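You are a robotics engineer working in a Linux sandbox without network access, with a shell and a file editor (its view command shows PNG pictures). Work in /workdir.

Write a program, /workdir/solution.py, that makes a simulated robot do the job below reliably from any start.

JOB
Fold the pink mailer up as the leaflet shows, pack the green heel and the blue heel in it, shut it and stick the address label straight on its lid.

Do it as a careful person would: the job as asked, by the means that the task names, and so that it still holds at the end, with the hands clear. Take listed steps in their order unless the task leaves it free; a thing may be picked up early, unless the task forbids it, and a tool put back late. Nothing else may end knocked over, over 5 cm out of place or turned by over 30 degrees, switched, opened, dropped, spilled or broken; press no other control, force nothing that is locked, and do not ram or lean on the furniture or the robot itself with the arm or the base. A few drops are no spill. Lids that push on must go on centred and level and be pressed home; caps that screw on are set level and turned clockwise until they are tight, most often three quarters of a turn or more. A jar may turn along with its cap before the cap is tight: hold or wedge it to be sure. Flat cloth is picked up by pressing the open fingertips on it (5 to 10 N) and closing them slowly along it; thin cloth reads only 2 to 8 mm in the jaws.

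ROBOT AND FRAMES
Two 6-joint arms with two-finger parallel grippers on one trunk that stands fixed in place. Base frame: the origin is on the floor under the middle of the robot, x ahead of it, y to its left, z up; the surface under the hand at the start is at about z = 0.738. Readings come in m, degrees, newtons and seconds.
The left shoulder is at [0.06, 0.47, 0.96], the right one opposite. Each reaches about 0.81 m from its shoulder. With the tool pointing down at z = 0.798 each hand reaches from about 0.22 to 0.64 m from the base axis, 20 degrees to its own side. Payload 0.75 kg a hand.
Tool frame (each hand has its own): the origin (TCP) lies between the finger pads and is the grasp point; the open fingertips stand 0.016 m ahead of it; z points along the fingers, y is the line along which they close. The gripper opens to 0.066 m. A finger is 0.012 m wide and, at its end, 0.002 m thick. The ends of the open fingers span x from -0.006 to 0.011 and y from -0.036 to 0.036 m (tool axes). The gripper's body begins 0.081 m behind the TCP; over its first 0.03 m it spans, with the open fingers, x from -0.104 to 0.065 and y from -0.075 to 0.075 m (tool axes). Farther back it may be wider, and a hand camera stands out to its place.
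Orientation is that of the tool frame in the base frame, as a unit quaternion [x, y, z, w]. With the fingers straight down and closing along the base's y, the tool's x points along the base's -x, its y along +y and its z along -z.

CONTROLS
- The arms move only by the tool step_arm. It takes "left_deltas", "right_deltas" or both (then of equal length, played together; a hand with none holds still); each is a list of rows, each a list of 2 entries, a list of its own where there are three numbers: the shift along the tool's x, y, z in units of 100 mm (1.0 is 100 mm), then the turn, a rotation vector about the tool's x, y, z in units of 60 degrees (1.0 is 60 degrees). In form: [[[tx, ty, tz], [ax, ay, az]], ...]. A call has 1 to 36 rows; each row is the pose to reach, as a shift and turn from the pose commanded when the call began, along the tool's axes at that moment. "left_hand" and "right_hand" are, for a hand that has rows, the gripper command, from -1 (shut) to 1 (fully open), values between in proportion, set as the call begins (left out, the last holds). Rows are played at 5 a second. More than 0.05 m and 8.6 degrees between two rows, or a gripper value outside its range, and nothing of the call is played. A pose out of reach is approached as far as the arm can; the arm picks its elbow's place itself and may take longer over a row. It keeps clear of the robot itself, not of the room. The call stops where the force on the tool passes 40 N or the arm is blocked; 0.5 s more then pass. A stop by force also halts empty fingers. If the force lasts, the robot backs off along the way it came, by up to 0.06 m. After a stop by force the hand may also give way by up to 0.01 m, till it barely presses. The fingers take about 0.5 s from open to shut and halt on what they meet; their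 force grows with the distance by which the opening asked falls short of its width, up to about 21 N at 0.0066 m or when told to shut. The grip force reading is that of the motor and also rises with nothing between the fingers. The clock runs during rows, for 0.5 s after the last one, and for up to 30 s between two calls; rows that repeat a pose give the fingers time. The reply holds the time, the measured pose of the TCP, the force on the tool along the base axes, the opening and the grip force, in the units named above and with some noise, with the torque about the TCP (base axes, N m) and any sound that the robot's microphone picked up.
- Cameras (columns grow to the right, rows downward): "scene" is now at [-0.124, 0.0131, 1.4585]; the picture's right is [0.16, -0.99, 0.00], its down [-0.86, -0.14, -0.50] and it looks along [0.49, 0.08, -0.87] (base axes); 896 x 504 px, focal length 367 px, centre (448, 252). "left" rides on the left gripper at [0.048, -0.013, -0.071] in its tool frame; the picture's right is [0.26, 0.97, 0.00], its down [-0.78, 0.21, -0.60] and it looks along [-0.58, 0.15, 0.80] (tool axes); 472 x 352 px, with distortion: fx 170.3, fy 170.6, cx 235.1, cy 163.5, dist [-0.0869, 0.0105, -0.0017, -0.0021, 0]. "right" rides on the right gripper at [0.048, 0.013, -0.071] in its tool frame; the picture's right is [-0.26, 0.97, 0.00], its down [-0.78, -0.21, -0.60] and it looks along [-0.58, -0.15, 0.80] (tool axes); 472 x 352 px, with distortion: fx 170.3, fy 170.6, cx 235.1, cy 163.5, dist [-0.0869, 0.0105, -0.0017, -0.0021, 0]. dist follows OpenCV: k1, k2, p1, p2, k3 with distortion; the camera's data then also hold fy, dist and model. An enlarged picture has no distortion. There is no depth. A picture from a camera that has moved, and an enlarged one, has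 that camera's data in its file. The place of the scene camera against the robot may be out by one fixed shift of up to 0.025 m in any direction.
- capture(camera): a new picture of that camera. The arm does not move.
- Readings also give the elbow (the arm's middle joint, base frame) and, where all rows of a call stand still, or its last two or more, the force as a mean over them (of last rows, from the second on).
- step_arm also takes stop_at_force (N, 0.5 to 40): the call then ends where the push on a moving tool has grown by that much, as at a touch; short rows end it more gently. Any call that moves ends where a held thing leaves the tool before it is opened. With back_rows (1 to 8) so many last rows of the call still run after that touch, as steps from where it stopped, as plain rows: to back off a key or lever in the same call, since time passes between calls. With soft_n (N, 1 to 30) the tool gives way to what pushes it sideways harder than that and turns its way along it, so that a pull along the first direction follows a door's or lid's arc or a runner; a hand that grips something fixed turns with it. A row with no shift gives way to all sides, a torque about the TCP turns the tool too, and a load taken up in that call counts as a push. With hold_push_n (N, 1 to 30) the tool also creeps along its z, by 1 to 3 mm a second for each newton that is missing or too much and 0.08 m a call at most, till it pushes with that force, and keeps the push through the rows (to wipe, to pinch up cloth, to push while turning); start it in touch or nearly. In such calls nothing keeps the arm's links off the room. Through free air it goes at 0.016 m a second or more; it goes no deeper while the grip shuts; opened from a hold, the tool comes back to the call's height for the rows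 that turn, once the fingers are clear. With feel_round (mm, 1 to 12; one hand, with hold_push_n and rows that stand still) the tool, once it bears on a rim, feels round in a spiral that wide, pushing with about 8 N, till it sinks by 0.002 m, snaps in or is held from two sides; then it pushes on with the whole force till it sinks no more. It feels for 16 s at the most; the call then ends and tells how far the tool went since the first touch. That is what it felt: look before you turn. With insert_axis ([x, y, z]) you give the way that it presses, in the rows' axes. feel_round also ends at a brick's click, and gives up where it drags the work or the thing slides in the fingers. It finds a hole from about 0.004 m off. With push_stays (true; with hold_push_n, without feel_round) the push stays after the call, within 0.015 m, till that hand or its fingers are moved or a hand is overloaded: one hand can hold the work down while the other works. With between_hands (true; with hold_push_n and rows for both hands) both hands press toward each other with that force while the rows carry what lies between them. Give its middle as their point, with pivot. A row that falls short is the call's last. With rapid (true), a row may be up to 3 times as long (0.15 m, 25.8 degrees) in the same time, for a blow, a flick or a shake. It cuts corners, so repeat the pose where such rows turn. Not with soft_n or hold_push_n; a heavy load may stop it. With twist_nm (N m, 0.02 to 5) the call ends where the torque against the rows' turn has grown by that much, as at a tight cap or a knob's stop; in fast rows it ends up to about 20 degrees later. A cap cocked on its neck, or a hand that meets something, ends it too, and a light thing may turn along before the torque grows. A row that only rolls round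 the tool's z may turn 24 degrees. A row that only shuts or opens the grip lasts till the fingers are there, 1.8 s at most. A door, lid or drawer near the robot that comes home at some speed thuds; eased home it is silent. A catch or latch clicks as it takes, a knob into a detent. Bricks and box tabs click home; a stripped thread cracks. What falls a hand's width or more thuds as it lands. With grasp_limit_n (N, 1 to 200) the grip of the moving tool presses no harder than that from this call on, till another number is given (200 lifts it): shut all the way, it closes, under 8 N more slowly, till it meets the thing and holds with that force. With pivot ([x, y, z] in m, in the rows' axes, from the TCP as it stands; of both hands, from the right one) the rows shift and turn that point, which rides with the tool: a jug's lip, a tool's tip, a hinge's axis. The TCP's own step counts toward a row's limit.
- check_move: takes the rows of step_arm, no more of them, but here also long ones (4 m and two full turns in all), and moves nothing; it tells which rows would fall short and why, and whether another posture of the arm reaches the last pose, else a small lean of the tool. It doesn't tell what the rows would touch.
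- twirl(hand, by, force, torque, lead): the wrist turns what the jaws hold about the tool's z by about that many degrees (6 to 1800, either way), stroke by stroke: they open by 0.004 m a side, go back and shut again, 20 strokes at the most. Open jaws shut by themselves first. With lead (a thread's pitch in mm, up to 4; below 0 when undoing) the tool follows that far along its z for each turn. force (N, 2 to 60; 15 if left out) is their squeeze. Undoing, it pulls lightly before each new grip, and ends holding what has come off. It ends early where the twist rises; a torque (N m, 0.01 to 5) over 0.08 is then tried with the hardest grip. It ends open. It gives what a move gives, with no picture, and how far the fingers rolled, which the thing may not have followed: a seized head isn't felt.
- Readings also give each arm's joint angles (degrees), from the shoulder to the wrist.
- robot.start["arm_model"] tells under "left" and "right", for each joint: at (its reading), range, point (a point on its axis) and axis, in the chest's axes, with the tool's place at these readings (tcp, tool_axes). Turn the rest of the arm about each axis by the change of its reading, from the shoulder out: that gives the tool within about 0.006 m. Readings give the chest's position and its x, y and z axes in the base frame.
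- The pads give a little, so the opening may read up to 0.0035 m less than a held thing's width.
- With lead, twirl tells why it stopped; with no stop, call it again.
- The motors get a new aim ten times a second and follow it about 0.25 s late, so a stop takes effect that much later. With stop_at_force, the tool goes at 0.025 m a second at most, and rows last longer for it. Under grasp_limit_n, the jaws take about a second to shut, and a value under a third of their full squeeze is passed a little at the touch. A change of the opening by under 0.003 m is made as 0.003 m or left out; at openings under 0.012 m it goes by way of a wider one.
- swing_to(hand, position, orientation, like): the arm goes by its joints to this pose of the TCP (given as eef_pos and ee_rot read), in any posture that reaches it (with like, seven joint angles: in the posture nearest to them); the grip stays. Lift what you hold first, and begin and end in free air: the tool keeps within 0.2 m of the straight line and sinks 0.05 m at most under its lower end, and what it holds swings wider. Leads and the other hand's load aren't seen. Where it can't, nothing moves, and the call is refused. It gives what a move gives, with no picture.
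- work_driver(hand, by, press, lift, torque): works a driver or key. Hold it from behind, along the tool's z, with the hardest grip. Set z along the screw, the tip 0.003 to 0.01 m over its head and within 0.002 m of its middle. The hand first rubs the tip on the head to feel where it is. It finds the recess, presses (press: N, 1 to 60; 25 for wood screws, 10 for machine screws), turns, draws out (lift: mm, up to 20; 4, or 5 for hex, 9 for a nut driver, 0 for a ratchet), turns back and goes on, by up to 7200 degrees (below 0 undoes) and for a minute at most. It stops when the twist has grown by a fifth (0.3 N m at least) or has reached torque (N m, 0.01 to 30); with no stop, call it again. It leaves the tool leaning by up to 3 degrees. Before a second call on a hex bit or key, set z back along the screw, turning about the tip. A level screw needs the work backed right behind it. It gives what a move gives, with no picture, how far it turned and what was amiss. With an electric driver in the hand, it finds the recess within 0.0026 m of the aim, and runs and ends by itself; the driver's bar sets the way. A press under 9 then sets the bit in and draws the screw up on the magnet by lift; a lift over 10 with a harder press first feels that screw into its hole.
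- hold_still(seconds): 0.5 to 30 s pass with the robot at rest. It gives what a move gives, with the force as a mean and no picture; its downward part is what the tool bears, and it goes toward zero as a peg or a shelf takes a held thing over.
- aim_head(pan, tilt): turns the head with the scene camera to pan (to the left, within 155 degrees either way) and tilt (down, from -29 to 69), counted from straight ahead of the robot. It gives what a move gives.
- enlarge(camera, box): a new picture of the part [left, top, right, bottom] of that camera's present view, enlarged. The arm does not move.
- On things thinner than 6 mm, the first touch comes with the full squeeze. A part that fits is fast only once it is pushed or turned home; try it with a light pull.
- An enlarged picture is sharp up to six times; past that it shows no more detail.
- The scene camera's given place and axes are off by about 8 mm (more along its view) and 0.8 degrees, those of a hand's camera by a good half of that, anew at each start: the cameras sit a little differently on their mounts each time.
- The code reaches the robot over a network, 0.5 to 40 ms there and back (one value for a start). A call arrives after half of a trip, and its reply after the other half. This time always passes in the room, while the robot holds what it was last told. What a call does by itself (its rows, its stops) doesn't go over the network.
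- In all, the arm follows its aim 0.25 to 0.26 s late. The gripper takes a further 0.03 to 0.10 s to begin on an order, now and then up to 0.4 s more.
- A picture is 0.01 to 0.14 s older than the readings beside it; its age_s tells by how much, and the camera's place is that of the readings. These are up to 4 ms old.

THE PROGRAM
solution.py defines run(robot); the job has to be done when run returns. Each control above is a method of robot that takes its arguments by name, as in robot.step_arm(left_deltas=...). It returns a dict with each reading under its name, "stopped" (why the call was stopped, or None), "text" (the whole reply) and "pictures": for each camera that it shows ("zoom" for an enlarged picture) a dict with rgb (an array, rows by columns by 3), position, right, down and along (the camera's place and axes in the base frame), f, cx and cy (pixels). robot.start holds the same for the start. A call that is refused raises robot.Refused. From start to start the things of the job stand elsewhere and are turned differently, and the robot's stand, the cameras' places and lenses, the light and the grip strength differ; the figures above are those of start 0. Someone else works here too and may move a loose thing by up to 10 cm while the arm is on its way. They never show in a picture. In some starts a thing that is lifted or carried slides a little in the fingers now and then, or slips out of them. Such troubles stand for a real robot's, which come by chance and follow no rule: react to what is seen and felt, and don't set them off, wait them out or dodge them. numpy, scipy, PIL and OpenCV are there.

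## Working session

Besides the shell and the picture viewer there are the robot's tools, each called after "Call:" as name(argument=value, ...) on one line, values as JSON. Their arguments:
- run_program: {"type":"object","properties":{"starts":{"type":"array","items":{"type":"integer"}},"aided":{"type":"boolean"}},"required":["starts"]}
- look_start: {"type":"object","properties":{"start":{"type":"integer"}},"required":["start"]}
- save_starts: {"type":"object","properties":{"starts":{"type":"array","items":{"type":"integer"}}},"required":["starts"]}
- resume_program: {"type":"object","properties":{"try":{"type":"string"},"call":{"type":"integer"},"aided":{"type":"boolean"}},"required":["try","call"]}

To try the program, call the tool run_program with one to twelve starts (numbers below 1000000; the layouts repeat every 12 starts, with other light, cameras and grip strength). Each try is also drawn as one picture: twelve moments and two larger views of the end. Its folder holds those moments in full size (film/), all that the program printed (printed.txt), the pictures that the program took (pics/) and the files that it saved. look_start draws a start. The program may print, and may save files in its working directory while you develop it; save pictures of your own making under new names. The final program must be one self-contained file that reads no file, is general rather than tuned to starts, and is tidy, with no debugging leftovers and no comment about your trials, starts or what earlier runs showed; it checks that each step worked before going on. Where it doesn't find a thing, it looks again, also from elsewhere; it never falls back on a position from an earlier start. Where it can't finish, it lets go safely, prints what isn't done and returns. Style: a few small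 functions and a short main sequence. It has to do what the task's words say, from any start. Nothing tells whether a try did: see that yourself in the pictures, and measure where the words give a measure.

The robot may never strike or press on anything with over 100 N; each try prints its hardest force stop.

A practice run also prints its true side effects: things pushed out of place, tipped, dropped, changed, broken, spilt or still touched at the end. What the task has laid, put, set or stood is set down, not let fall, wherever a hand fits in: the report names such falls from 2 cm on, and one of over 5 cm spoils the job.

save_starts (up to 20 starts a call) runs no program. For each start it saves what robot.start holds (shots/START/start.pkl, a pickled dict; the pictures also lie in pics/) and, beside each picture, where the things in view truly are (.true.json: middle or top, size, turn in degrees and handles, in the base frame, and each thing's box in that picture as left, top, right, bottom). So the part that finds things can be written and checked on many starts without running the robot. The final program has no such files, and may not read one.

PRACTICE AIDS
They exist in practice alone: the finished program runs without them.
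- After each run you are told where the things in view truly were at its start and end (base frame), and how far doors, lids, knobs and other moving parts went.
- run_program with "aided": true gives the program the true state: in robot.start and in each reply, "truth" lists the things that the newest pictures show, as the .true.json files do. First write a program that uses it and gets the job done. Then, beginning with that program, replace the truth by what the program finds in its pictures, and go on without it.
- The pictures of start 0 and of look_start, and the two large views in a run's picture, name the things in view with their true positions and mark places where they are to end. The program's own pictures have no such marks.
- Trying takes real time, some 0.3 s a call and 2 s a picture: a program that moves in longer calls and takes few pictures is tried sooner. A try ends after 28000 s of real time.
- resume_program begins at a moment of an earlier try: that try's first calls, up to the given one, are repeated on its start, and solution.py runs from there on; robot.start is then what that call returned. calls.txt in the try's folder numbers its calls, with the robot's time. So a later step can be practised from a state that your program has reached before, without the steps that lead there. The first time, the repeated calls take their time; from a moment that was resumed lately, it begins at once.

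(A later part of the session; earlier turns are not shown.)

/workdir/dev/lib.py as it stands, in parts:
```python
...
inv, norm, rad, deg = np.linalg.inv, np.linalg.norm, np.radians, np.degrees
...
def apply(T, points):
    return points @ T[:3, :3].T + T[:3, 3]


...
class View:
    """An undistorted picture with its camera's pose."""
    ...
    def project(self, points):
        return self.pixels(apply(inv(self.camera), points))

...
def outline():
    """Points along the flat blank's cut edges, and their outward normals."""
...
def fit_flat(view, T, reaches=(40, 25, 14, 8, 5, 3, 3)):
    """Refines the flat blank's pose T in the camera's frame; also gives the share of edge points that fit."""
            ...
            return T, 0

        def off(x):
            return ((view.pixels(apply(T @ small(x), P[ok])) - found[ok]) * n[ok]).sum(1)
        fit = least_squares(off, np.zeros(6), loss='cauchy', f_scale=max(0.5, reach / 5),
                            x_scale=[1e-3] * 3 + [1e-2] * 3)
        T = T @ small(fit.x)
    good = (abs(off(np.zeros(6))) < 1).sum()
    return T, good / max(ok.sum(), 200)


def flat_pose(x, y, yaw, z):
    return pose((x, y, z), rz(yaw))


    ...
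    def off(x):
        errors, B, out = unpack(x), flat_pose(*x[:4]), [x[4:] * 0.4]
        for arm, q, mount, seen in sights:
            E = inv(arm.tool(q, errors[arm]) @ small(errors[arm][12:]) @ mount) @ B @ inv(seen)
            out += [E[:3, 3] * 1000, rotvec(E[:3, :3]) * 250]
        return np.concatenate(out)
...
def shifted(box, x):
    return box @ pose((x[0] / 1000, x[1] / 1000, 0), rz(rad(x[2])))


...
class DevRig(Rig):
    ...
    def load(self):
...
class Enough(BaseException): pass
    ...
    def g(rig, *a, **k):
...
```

View /tmp/v74.png

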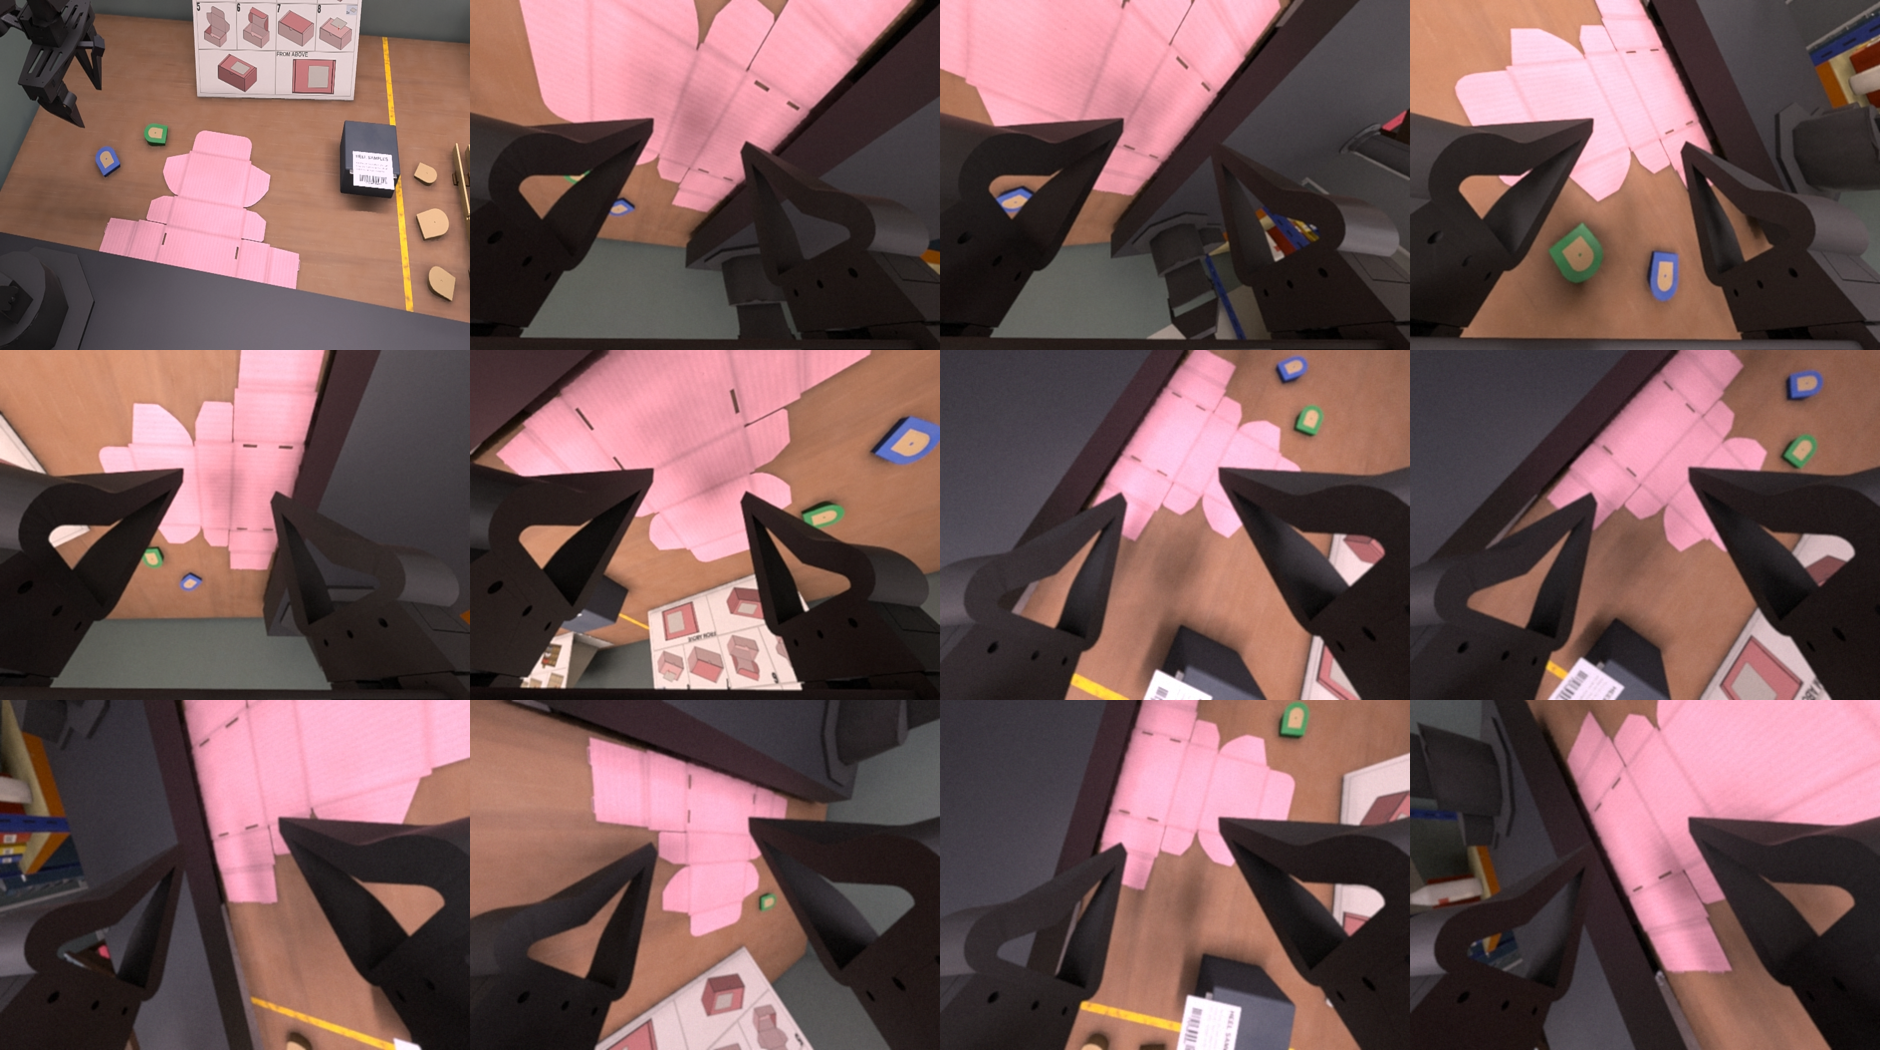

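```bash
cd /workdir/dev; cat > /tmp/t2.py <<'EOF'
import sys; sys.path.insert(0,'/workdir/dev')
import lib, json, glob
from lib import *
print=lib._print
box=flat_pose(0.230,0.229,rad(-90.3),0.7435); out=[]
for f in sorted(glob.glob('/workdir/runs/112_start74/pics/*_zoom.png'))[:75]:
    d=json.load(open(f[:-3]+'json')); d['rgb']=cv2.imread(f)[...,::-1]
    if d['position'][2]>1.3: out.append('|'); continue
    v=View(d); best=0
    for shift in sorted(product((0, -30, 30), repeat=2), key=norm):
        seen,share=fit_flat(v,inv(v.camera)@shifted(box,(*shift,0))); best=max(best,share)
        if best>.9: break
    out.append(f"{f[-12:-9]}:{best:.2f}")
print(*out)
EOF
python3 /tmp/t2.py; grep -vE "step_arm$|enlarge$" ../runs/112_start81/calls.txt | head; ls ../runs/112_start81/pics | grep zoom.png | tail -28 | tr '\n' ' '; sed -n '400,424p' ../runs/112_start81/calls.txt | awk '{printf "%s %s %s;",$1,$2,substr($4,1,2)}'
```

```text
| | 009:0.90 012:0.66 014:0.67 017:0.98 020:0.95 022:0.69 025:0.70 028:0.58 031:1.00 033:0.93 036:0.96 038:0.96 041:0.85 043:0.90 046:0.52 049:0.95 051:0.70 054:0.85 057:0.94 059:0.65 062:0.68 064:0.95 069:0.51 072:0.97 074:0.65 077:0.93 079:0.51 082:0.61 084:0.95 087:0.66 089:0.65 | | 100:0.67 102:0.86 105:0.58 107:0.99 109:0.76 112:0.78 114:0.68 117:0.51 119:0.96 122:0.99 124:0.94 126:0.67 128:0.97 131:0.73 133:0.93 135:0.98 138:0.64 140:0.86 142:0.91 145:0.98 147:0.98 153:0.97 155:0.96 157:0.95 159:0.97 162:0.63 164:0.72 166:0.96 168:0.72 171:0.97 173:0.60 175:0.65 177:0.99 180:0.91 | | | | | |
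1 2.0 s swing_to
2 4.3 s swing_to
3 5.5 s aim_head
4 5.5 s capture
434 780.2 s swing_to
482 873.2 s swing_to
337_zoom.png 362_zoom.png 385_zoom.png 409_zoom.png 434_zoom.png 450_zoom.png 481_zoom.png 482_zoom.png 483_zoom.png 487_zoom.png 504_zoom.png 505_zoom.png 506_zoom.png 507_zoom.png 510_zoom.png 527_zoom.png 528_zoom.png 557_zoom.png 558_zoom.png 581_zoom.png 597_zoom.png 598_zoom.png 600_zoom.png 603_zoom.png 613_zoom.png 617_zoom.png 663_zoom.png 664_zoom.png 400 733.1 st;401 733.1 en;402 734.4 st;403 735.7 st;404 740.7 st;405 742.4 st;406 744.3 st;407 746.1 st;408 747.6 st;409 748.9 st;410 750.5 st;411 752.0 st;412 753.1 st;413 754.9 st;414 757.2 st;415 758.1 st;416 759.0 st;417 760.0 st;418 760.9 st;419 762.6 st;420 763.9 st;421 765.1 st;422 766.0 st;423 766.9 st;424 767.9 st;
```

```bash
cd /workdir/dev; cat > /tmp/t3.py <<'EOF'
import sys; sys.path.insert(0,'/workdir/dev')
import lib, json, glob, inspect
from lib import *
print=lib._print
src=inspect.getsource(fit_flat).replace("    return T, good /","    global DBG; DBG=(u,ok,abs(off(np.zeros(6))) < 1)\n    return T, good /"); exec(src)
box=flat_pose(0.230,0.229,rad(-90.3),0.7435); ims=[]
for n in ('012','069','074','079'):
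    f=f'/workdir/runs/112_start74/pics/{n}_zoom.png'
    d=json.load(open(f[:-3]+'json')); im=cv2.imread(f); d['rgb']=im[...,::-1]
    v=View(d); seen,share=fit_flat(v,inv(v.camera)@box); u,ok,g=DBG
    for p in v.project(apply(box,outline()[0])): cv2.circle(im,tuple(np.int32(np.clip(p,-99,9999)).tolist()),1,(0,255,255),-1)
    for p in u[~ok]: cv2.circle(im,tuple(np.int32(np.clip(p,-99,9999)).tolist()),1,(255,100,0),-1)
    for p,k in zip(u[ok],g): cv2.circle(im,tuple(np.int32(p).tolist()),2,(0,200,0) if k else (0,0,255),-1)
    ims.append(im); print(n,share,ok.sum(),g.sum(),im.shape)
cv2.imwrite('/tmp/v74.png',np.vstack([np.hstack(ims[:2]),np.hstack(ims[2:])]))
EOF
python3 /tmp/t3.py
```

```text
012 0.455 186 91 (351, 472, 3)
069 0.5040322580645161 248 125 (351, 472, 3)
074 0.495 192 99 (351, 472, 3)
079 0.501779359430605 281 141 (351, 472, 3)
```

View /tmp/v74.png

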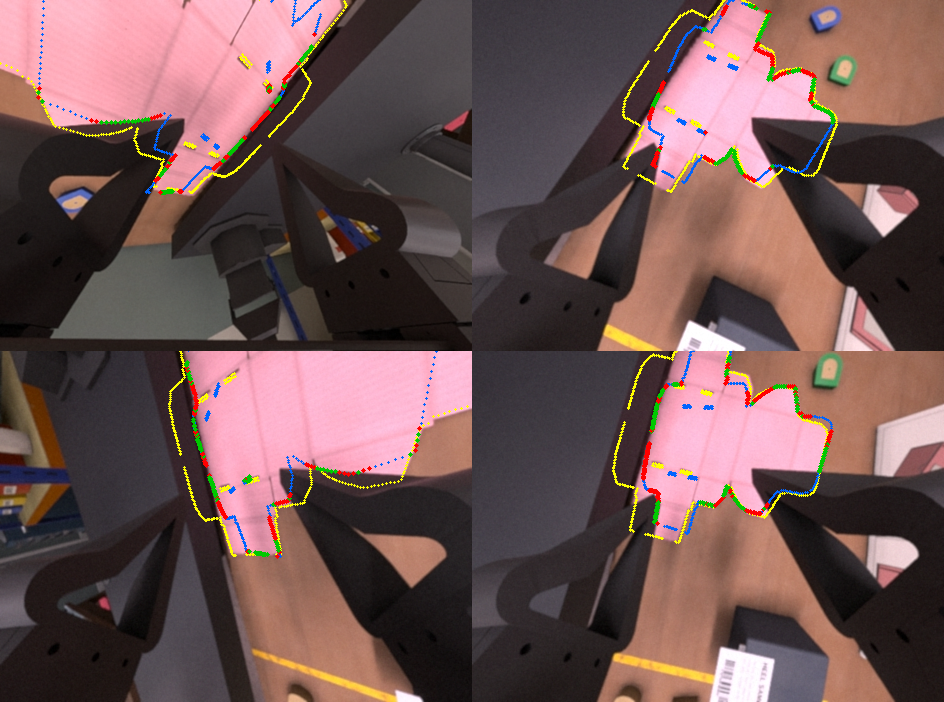

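View /workdir/runs/112_start81/pics/527_zoom.png

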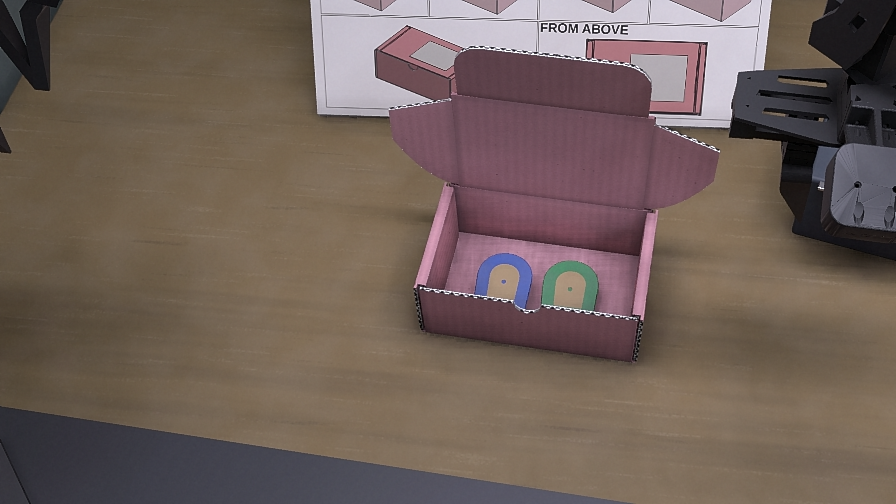

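```bash
cd /workdir; ls dev; wc -l dev/p*.py; cat dev/final.py
```

```text
004_start16.pkl
004_start3.pkl
base0.py
build.py
clash.py
d_dev.py
data.py
dry.py
e0.py
e1.py
e18.py
e2.py
e3.py
e4.py
e5.py
e6.py
e_peek.py
e_rec.py
e_sync.py
ed.py
final.py
final_112.py.txt
flat.py
kin.py
lay.py
lib.py
mont.py
old
p1_math.py
p25_box.py
p2_rig.py
p3_see.py
p55_look.py
p5_moves.py
p6_job.py
plate.py
rect.py
s2.py
servo.py
show.sh
sum.py
t1.py
t10.py
t11.py
t12.py
t2.py
t3.py
t4.py
t5.py
t6.py
t7.py
t8.py
t9.py
t_sprung.py
tips.py
x_common.py
  151 dev/p1_math.py
   48 dev/p25_box.py
  207 dev/p2_rig.py
  305 dev/p3_see.py
  107 dev/p55_look.py
  540 dev/p5_moves.py
  377 dev/p6_job.py
   16 dev/plate.py
 1751 total
"""Builds the tidy ../solution.py from the parts."""
import glob, os, re, ast
os.chdir(os.path.dirname(os.path.abspath(__file__)))
s=''.join(open(f).read() for f in sorted(glob.glob('p[0-9]*_*.py'),key=lambda f:f.split('_')[0].ljust(4,'0')))
s=re.sub(r'^ *(rig\.(mark|shot)\(|self\.trace\(|patches\.misfits).*\n','',s,flags=re.M)
for a,b in [("    def trace(self, plans, reply):\n        pass\n\n",""),("rig.track(","track("),(" {deg(q).round()}'","'"),
  ("        self.reply = reply\n",""),("robot.start.get('pictures', {})","robot.start['pictures']"),
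  ("        self.reply = self.robot.enlarge(camera=camera, box=[int(b) for b in box])\n        return View(self.reply['pictures']['zoom'])","        return View(self.robot.enlarge(camera=camera, box=[int(b) for b in box])['pictures']['zoom'])")]:
    assert a in s,a
    s=s.replace(a,b)
ast.parse(s); assert not re.search(r'truth|\.mark|\.reply\b',s)
names=re.findall(r'def (\w+)',s)+re.findall(r'^([A-Z_]+) =',s,re.M)
print('unused:',[n for n in names if len(re.findall(rf'\b{n}\b',s))<2],'lines',s.count('\n'),'longest',max(map(len,s.split('\n'))))
open('../solution.py','w').write(s)
```

```bash
cd /workdir/dev; cat p3_see.py; cat /tmp/t2.py; cat /tmp/t3.py
```

```text
# ---------------------------------------------------------------- pictures

class View:
    """An undistorted picture with its camera's pose."""

    def __init__(self, picture):
        self.rgb = np.asarray(picture['rgb'], np.float32)
        self.f, self.centre = picture['f'], vec(picture['cx'], picture['cy'])
        U, _, V = np.linalg.svd(np.column_stack([picture['right'], picture['down'], picture['along']]))
        self.camera = pose(picture['position'], U @ V)

    def pixels(self, points):
        """Where points given in the camera's frame fall."""
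        return points[..., :2] / np.maximum(points[..., 2:], 1e-3) * self.f + self.centre

    def project(self, points):
        return self.pixels(apply(inv(self.camera), points))

    def on_level(self, pixels, z):
        """Where the rays through these pixels meet the level z."""
        rays = np.c_[(pixels - self.centre) / self.f, np.ones(len(pixels))] @ self.camera[:3, :3].T
        return self.camera[:3, 3] + rays * (z - self.camera[2, 3]) / np.minimum(rays[:, 2:], -1e-3)

    def within(self, points):
        mask = np.zeros(self.rgb.shape[:2], np.uint8)
        fill(mask, self.project(points), 1)
        return mask > 0

    def votes(self, backdrop=None):
        """For each pixel, 1 if it is pinker or far brighter than the table, -1 if not, near 0 if it tells nothing.

        In front of the leaflet, only what differs from the backdrop picture counts as card.
        """
        rgb, shown = cv2.GaussianBlur(self.rgb, (0, 0), 0.8), self.within(SHOWN)
        red, green, blue = cv2.split(rgb)
        lit = (red > 0.3 * np.percentile(red[shown], 97)) & (red > 0.8 * blue)
        pink, bright = (layer - np.percentile(layer[lit & shown], 35)
                        for layer in (pinkness(rgb), np.log(green + blue + 30)))
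        vote = 50 * pink + 10 * np.maximum(bright - 0.2, 0)
        if backdrop:
            was, behind = cv2.GaussianBlur(backdrop.rgb, (0, 0), 0.8), self.within(BEHIND)
            pinker = pinkness(rgb) - np.minimum(pinkness(was), np.percentile(pinkness(was)[behind], 75))
            vote, shown = np.where(behind, np.minimum(50 * pinker, abs(rgb - was).max(2) / 6), vote), shown | behind
        return np.where(lit, np.clip(vote - 2.2, -1, 1), -0.2) * shown


def pinkness(rgb):
    return rgb @ np.float32([1, -2, 1]) / (rgb.sum(2) + 30)


def fill(image, pixels, value):
    cv2.fillConvexPoly(image, cv2.convexHull(np.int32(np.clip(pixels, -9000, 9000) * 16)), value, shift=4)


# The table as the scene camera sees it, between the robot's plate and the leaflets.
SHOWN = np.array([(0.18, -0.3, 0.835), (0.18, 0.52, 0.835), (0.55, 0.58, 0.738), (0.55, -0.3, 0.738)])
BEHIND = np.array([(x, y, 0.738) for x in (0.55, 0.9) for y in (-0.3, 0.58)])
HALF_OUTLINE = [
    [(13, -114), (85, -114), (85, -112.5), (109, -110.5), (134, -96.3), (134, -60.5), (130, -56.7)],
    [(132, -55.3), (149.2, -55.3), (149.2, -51.5), (214, -48), (214, -39)], [(214, -18), (214, 18)],
    [(214, 39), (214, 48), (149.2, 51.5), (149.2, 55.3), (132, 55.3)],
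    [(130, 56.7), (134, 60.5), (134, 96.3), (109, 110.5), (85, 112.5)],
    [(87, 119), (95, 123), (105, 131), (115, 142.5), (128.3, 162), (128.3, 194.5), (77, 213), (77, 220), (72.2, 220),
     (72.2, 252), (70.5, 260.4), (65.8, 267.6), (58.6, 272.3), (50.2, 274), (0, 274)],
    [(79.3, 17), (79.3, 39), (83.7, 39), (83.7, 17)], [(79.3, -39), (79.3, -17), (83.7, -17), (83.7, -39)]]


def outline():
    """Points along the flat blank's cut edges, and their outward normals."""
    points, normals = [], []
    for chain in HALF_OUTLINE:
        for a, b in zip(np.array(chain), np.array(chain[1:])):
            n, t = int(norm(b - a) / 3), unit(b - a)
            for k in range(n if n > 1 else 0):
                x, y = a + (b - a) * (k + 0.5) / n
                points += [(x, y, 3), (-x, y, 3)]
                normals += [(t[1], -t[0], 0), (-t[1], -t[0], 0)]
    return np.array(points) / 1000, np.array(normals)


def fit_flat(view, T, reaches=(40, 25, 14, 8, 5, 3, 3)):
    """Refines the flat blank's pose T in the camera's frame; also gives the share of edge points that fit."""
    P, N = outline()
    smooth = cv2.GaussianBlur(view.rgb, (0, 0), 1.5)
    light = cv2.GaussianBlur(view.rgb @ np.float32([0.4, 0, 0.6]), (0, 0), 1)
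    pink = np.float32(light > 0.55 * np.percentile(light, 95))
    dark = np.float32(smooth.max(2) < 45)
    for reach in reaches:
        C = apply(T, P)
        u = view.pixels(C)
        t = view.pixels(apply(T, P + 1e-4 * np.cross([0, 0, 1], N))) - u
        n = t[:, ::-1] * (1, -1) / (norm(t, axis=1, keepdims=True) + 1e-12)
        n *= np.sign((n * (view.pixels(apply(T, P + 1e-4 * N)) - u)).sum(1))[:, None]
        s = np.arange(-reach - 4, reach + 4.01, 0.5)
        S = u[:, None] + s[None, :, None] * n[:, None]
        v, pk, dk = (map_coordinates(im, [S[..., 1], S[..., 0]], order=1, mode='nearest') for im in (light, pink, dark))
        G = (v[:, 7:-9] - v[:, 9:-7]) * (pk[:, :-16] > 0.5) * (dk[:, 16:] < 0.5)
        k = np.clip((G * (1 - 0.5 * abs(s[8:-8]) / reach)).argmax(1), 1, G.shape[1] - 2)
        a, b, c = (G[np.arange(len(k)), k + j] for j in (-1, 0, 1))
        found = u + n * (s[8:-8][k] + 0.5 * np.clip(0.5 * (a - c) / np.minimum(a - 2 * b + c, -1e-6), -1, 1))[:, None]
        ok = (C[:, 2] > 0.03) & (u > 5).all(1) & (u < vec(*light.shape[::-1]) - 5).all(1) & (b > 6)
        if ok.sum() < 60:
            return T, 0

        def off(x):
            return ((view.pixels(apply(T @ small(x), P[ok])) - found[ok]) * n[ok]).sum(1)
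        fit = least_squares(off, np.zeros(6), loss='cauchy', f_scale=max(0.5, reach / 5),
                            x_scale=[1e-3] * 3 + [1e-2] * 3)
        T = T @ small(fit.x)
    good = (abs(off(np.zeros(6))) < 1).sum()
    return T, good / max(ok.sum(), 200)


def flat_pose(x, y, yaw, z):
    return pose((x, y, z), rz(yaw))


ERROR_SPREAD = np.r_[rad([0.5, 0.5, 0.6, 2, 1.2, 2.5]), [0.005] * 3, rad([0.3] * 3), [0.005] * 3, rad([0.5] * 3)]


def calibrate(rig, sights, box):
    """Fits both arms' errors and the blank's place to sights: (arm, joints, camera mount, blank in camera)."""
    def unpack(x):
        return {arm: x[4 + 18 * i:22 + 18 * i] * ERROR_SPREAD for i, arm in enumerate(rig.arms)}

    def off(x):
        errors, B, out = unpack(x), flat_pose(*x[:4]), [x[4:] * 0.4]
        for arm, q, mount, seen in sights:
            E = inv(arm.tool(q, errors[arm]) @ small(errors[arm][12:]) @ mount) @ B @ inv(seen)
            out += [E[:3, 3] * 1000, rotvec(E[:3, :3]) * 250]
        return np.concatenate(out)
    start = np.r_[box[:2, 3], np.arctan2(box[1, 0], box[0, 0]), box[2, 3], np.zeros(36)]
    fit = least_squares(off, start, loss='soft_l1', x_scale=np.r_[[0.005] * 4, np.ones(36)])
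    misfits = norm(fit.fun[36:].reshape(-1, 6), axis=1)
    rig.mark(f'misfits {misfits}')
    if misfits.max() > 3:
        if len(sights) < 14:
            raise Failed('the views of the blank disagree')
        return calibrate(rig, [sight for sight, misfit in zip(sights, misfits) if misfit < misfits.max()], box)
    for arm, error in unpack(fit.x).items():
        arm.error = error
    return flat_pose(*fit.x[:4])


def yaw_of(T):
    return np.arctan2(T[1, 0], T[0, 0])


SLABS = {name: np.vstack([panel[3] - 1.5 * Z, panel[3] + 1.5 * Z]) for name, panel in PANELS.items()}


def sketch(view, box, angles):
    """The picture the mailer would make, with each panel in a number of its own."""
    places, image = folded(angles), np.zeros(view.rgb.shape[:2], np.uint8)
    slabs = [apply(box, apply(places[name], slab) / 1000) for name, slab in SLABS.items()]
    middles = np.array([slab.mean(0) for slab in slabs])
    back = inv(view.camera)
    for k in np.argsort(2 * middles[:, 2] - norm(middles - view.camera[:3, 3], axis=1)):
        fill(image, view.pixels(apply(back, slabs[k])), int(k) + 1)
    return image


class Likeness:
    """Scores a sketch by how much pink it covers and by how evenly each of its panels is lit."""

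    def __init__(self, view, backdrop=None):
        vote = view.votes(backdrop)
        card = np.maximum(vote, 0)
        shade = np.log(view.rgb.sum(2) + 60)
        shade -= np.average(shade, weights=card + 1e-9)
        self.view, self.area = view, card.sum() + 1
        self.sums = [np.r_[0, np.cumsum(layer, dtype=float)] for layer in (vote, card, card * shade)]
        self.card = card

    def __call__(self, box, angles):
        labels = sketch(self.view, box, angles).ravel()
        cuts = np.r_[0, np.flatnonzero(labels[1:] != labels[:-1]) + 1, len(labels)]
        vote, card, shade = (np.bincount(labels[cuts[:-1]], np.diff(total[cuts])) for total in self.sums)
        self.cover = card[1:].sum() / ((2 * card - vote)[1:].sum() + 1)
        return vote[1:].sum() + 2 * (shade ** 2 / (card + 20)).sum()


def climb(score, x, step, finest):
    """Pattern search for a higher score, from steps of the given sizes down to the share finest of them."""
    x, best, share = np.array(x, float), score(x), 1
    while share >= finest:
        before = x
        for move in (*np.diag(step) * share, None):
            move = x - before if move is None else move
            for sign in (1, -1) if move.any() else ():
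                found = best
                while (value := score(x + sign * move)) > best:
                    x, best = x + sign * move, value
                if best > found:
                    break
        if abs((x - before) / step).max() < 1.5 * share:
            share /= 2
    return x, best


def shifted(box, x):
    return box @ pose((x[0] / 1000, x[1] / 1000, 0), rz(rad(x[2])))


def align(likeness, box, angles, finest=0.1):
    x, score = climb(lambda x: likeness(shifted(box, x), angles), np.zeros(3), vec(16, 16, 6), finest)
    return score, shifted(box, x)


def search(likeness, z, angles):
    """Finds the mailer anywhere on the table."""
    view = likeness.view
    points = view.on_level(np.argwhere(cv2.erode(likeness.card, np.ones((5, 5))) > 0.8)[::5, ::-1], z)
    points = points[(points[:, 0] < 0.58) & (points[:, 1] > -0.3)]
    if len(points) < 20:
        raise Failed('the mailer is not in sight')
    guesses = [flat_pose(*np.median(points, 0)[:2], rad(yaw), z) @ pose((0, -0.06, 0)) for yaw in range(0, 360, 20)]
    _, box = max((align(likeness, box, angles, 1) for box in guesses), key=lambda found: found[0])
    return align(likeness, box, angles)[1]


TURNS = np.array([rz(rad(yaw)) for yaw in range(360)])


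def patches(view, mask, z, shapes):
    """Poses on the level z of the things in the mask that have one of these shapes (mm), the likeliest first."""
    found, ways = [], TURNS[::5, :2, 0]
    for contour, shape in product(cv2.findContours(np.uint8(mask), cv2.RETR_LIST, cv2.CHAIN_APPROX_SIMPLE)[0], shapes):
        if cv2.contourArea(hull := cv2.convexHull(contour)) > 200:
            points = view.on_level(hull[:, 0], z)
            ray = points.mean(0) - view.camera[:3, 3]
            reach = (np.c_[ways, ways @ ray[:2] / -ray[2]] @ TURNS @ shape.T).max(2)
            gaps = (1000 * points[:, :2] @ ways.T).max(0) - reach
            middles = gaps @ ways * 2 / len(ways)
            gaps -= middles @ ways.T
            yaw = gaps.std(1).argmin()
            misfit = gaps[yaw].std() + 0.25 * abs(gaps[yaw].mean())
            if misfit < 2.6 and (abs(middles[yaw] - (410, 120)) < (270, 480)).all():
                found.append((misfit, flat_pose(*middles[yaw] / 1000, rad(yaw), z)))
    patches.misfits = sorted(round(m, 2) for m, _ in found)
    return [T for _, T in sorted(found, key=lambda item: item[0])]


HEEL = np.array([(x, y, 15 + 0.145 * x)
                 for x, y in [(-26.5, -21), (-26.5, 21), *(TURNS[np.r_[-90:91:15], :2, 0] * 22.5 + (4, 0))]])
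LABEL = np.array(list(product((-42.5, 42.5), (-35, 35), (0,))))
COLOURS = ('green', 'blue')


def coloured(view, colour):
    red, green, blue = cv2.split(cv2.GaussianBlur(view.rgb, (0, 0), 0.8))
    return green > np.maximum(1.08 * red, blue) + 6 if colour == 'green' else blue > np.maximum(1.2 * red, green) + 10


def heels_in(view, colour, table):
    """The heels of this colour; their sides may be too dark to show it."""
    return patches(view, coloured(view, colour), table, (HEEL, np.vstack([HEEL, HEEL * (1, 1, 0)])))


def whites(view):
    """Masks of the white things, for several ideas of white."""
    white = cv2.GaussianBlur(view.rgb, (0, 0), 0.8).min(2)
    return [white > share * np.percentile(white, 99.5) for share in (0.72, 0.85, 0.93, 0.6)]


def labels_in(view, z):
    return (T @ pose(M=rz(np.pi * (T[0, 1] < 0))) for mask in whites(view) for T in patches(view, mask, z, (LABEL,)))


def held_label(view, place):
    """The pose of a label near this place, told by its two far corners."""
    for mask in whites(view):
        edge = max(cv2.findContours(np.uint8(mask), cv2.RETR_LIST, cv2.CHAIN_APPROX_SIMPLE)[0], key=cv2.contourArea)
        points = apply(inv(place), view.on_level(edge[:, 0], place[2, 3]))
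        left, right = (points[(points @ (side, 1, 0)).argmax()] for side in (-1, 1))
        if abs(norm(right - left) - 0.085) < 0.004:
            far_edge = pose((left + right) * (0.5, 0.5, 0), rz(np.arctan2(*(right - left)[1::-1])))
            return place @ far_edge @ pose((0, -0.035, 0))
    return place


def track(likeness, box, angles, expected):
    """Fits the mailer's place and creases to a picture. The creases with an expected angle are tried at every angle."""
    hoped = angles | expected
    names = [name for name in hoped if name in expected or name[1] == 0]
    prior = vec(*map(hoped.get, names))

    def state(x):
        return shifted(box, x), angles | dict(zip(names, x[3:]))

    def score(x):
        return likeness(*state(x)) - 1e-4 * likeness.area * abs(x[3:] - prior).sum()

    def fit(creases):
        x = np.r_[climb(lambda x: score(np.r_[x, creases]), np.zeros(3), vec(16, 16, 6), 0.2)[0], creases]
        for _ in range(2):
            for k in (3 + names.index(name) for name in expected):
                x = max((np.r_[x[:k], a, x[k + 1:]] for a in (x[k], *range(-16, 125, 8))), key=score)
            x = climb(score, x, np.r_[2, 2, 1, np.full(len(names), 6)], 0.2)[0]
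        return x
    found = state(max(map(fit, (prior, [angles.get(name, 0) for name in names])), key=score))
    likeness(*found)
    return *found, likeness.cover
import sys; sys.path.insert(0,'/workdir/dev')
import lib, json, glob
from lib import *
print=lib._print
box=flat_pose(0.230,0.229,rad(-90.3),0.7435); out=[]
for f in sorted(glob.glob('/workdir/runs/112_start74/pics/*_zoom.png'))[:75]:
    d=json.load(open(f[:-3]+'json')); d['rgb']=cv2.imread(f)[...,::-1]
    if d['position'][2]>1.3: out.append('|'); continue
    v=View(d); best=0
    for shift in sorted(product((0, -30, 30), repeat=2), key=norm):
        seen,share=fit_flat(v,inv(v.camera)@shifted(box,(*shift,0))); best=max(best,share)
        if best>.9: break
    out.append(f"{f[-12:-9]}:{best:.2f}")
print(*out)
import sys; sys.path.insert(0,'/workdir/dev')
import lib, json, glob, inspect
from lib import *
print=lib._print
src=inspect.getsource(fit_flat).replace("    return T, good /","    global DBG; DBG=(u,ok,abs(off(np.zeros(6))) < 1)\n    return T, good /"); exec(src)
box=flat_pose(0.230,0.229,rad(-90.3),0.7435); ims=[]
for n in ('012','069','074','079'):
    f=f'/workdir/runs/112_start74/pics/{n}_zoom.png'
    d=json.load(open(f[:-3]+'json')); im=cv2.imread(f); d['rgb']=im[...,::-1]
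    v=View(d); seen,share=fit_flat(v,inv(v.camera)@box); u,ok,g=DBG
    for p in v.project(apply(box,outline()[0])): cv2.circle(im,tuple(np.int32(np.clip(p,-99,9999)).tolist()),1,(0,255,255),-1)
    for p in u[~ok]: cv2.circle(im,tuple(np.int32(np.clip(p,-99,9999)).tolist()),1,(255,100,0),-1)
    for p,k in zip(u[ok],g): cv2.circle(im,tuple(np.int32(p).tolist()),2,(0,200,0) if k else (0,0,255),-1)
    ims.append(im); print(n,share,ok.sum(),g.sum(),im.shape)
cv2.imwrite('/tmp/v74.png',np.vstack([np.hstack(ims[:2]),np.hstack(ims[2:])]))
```

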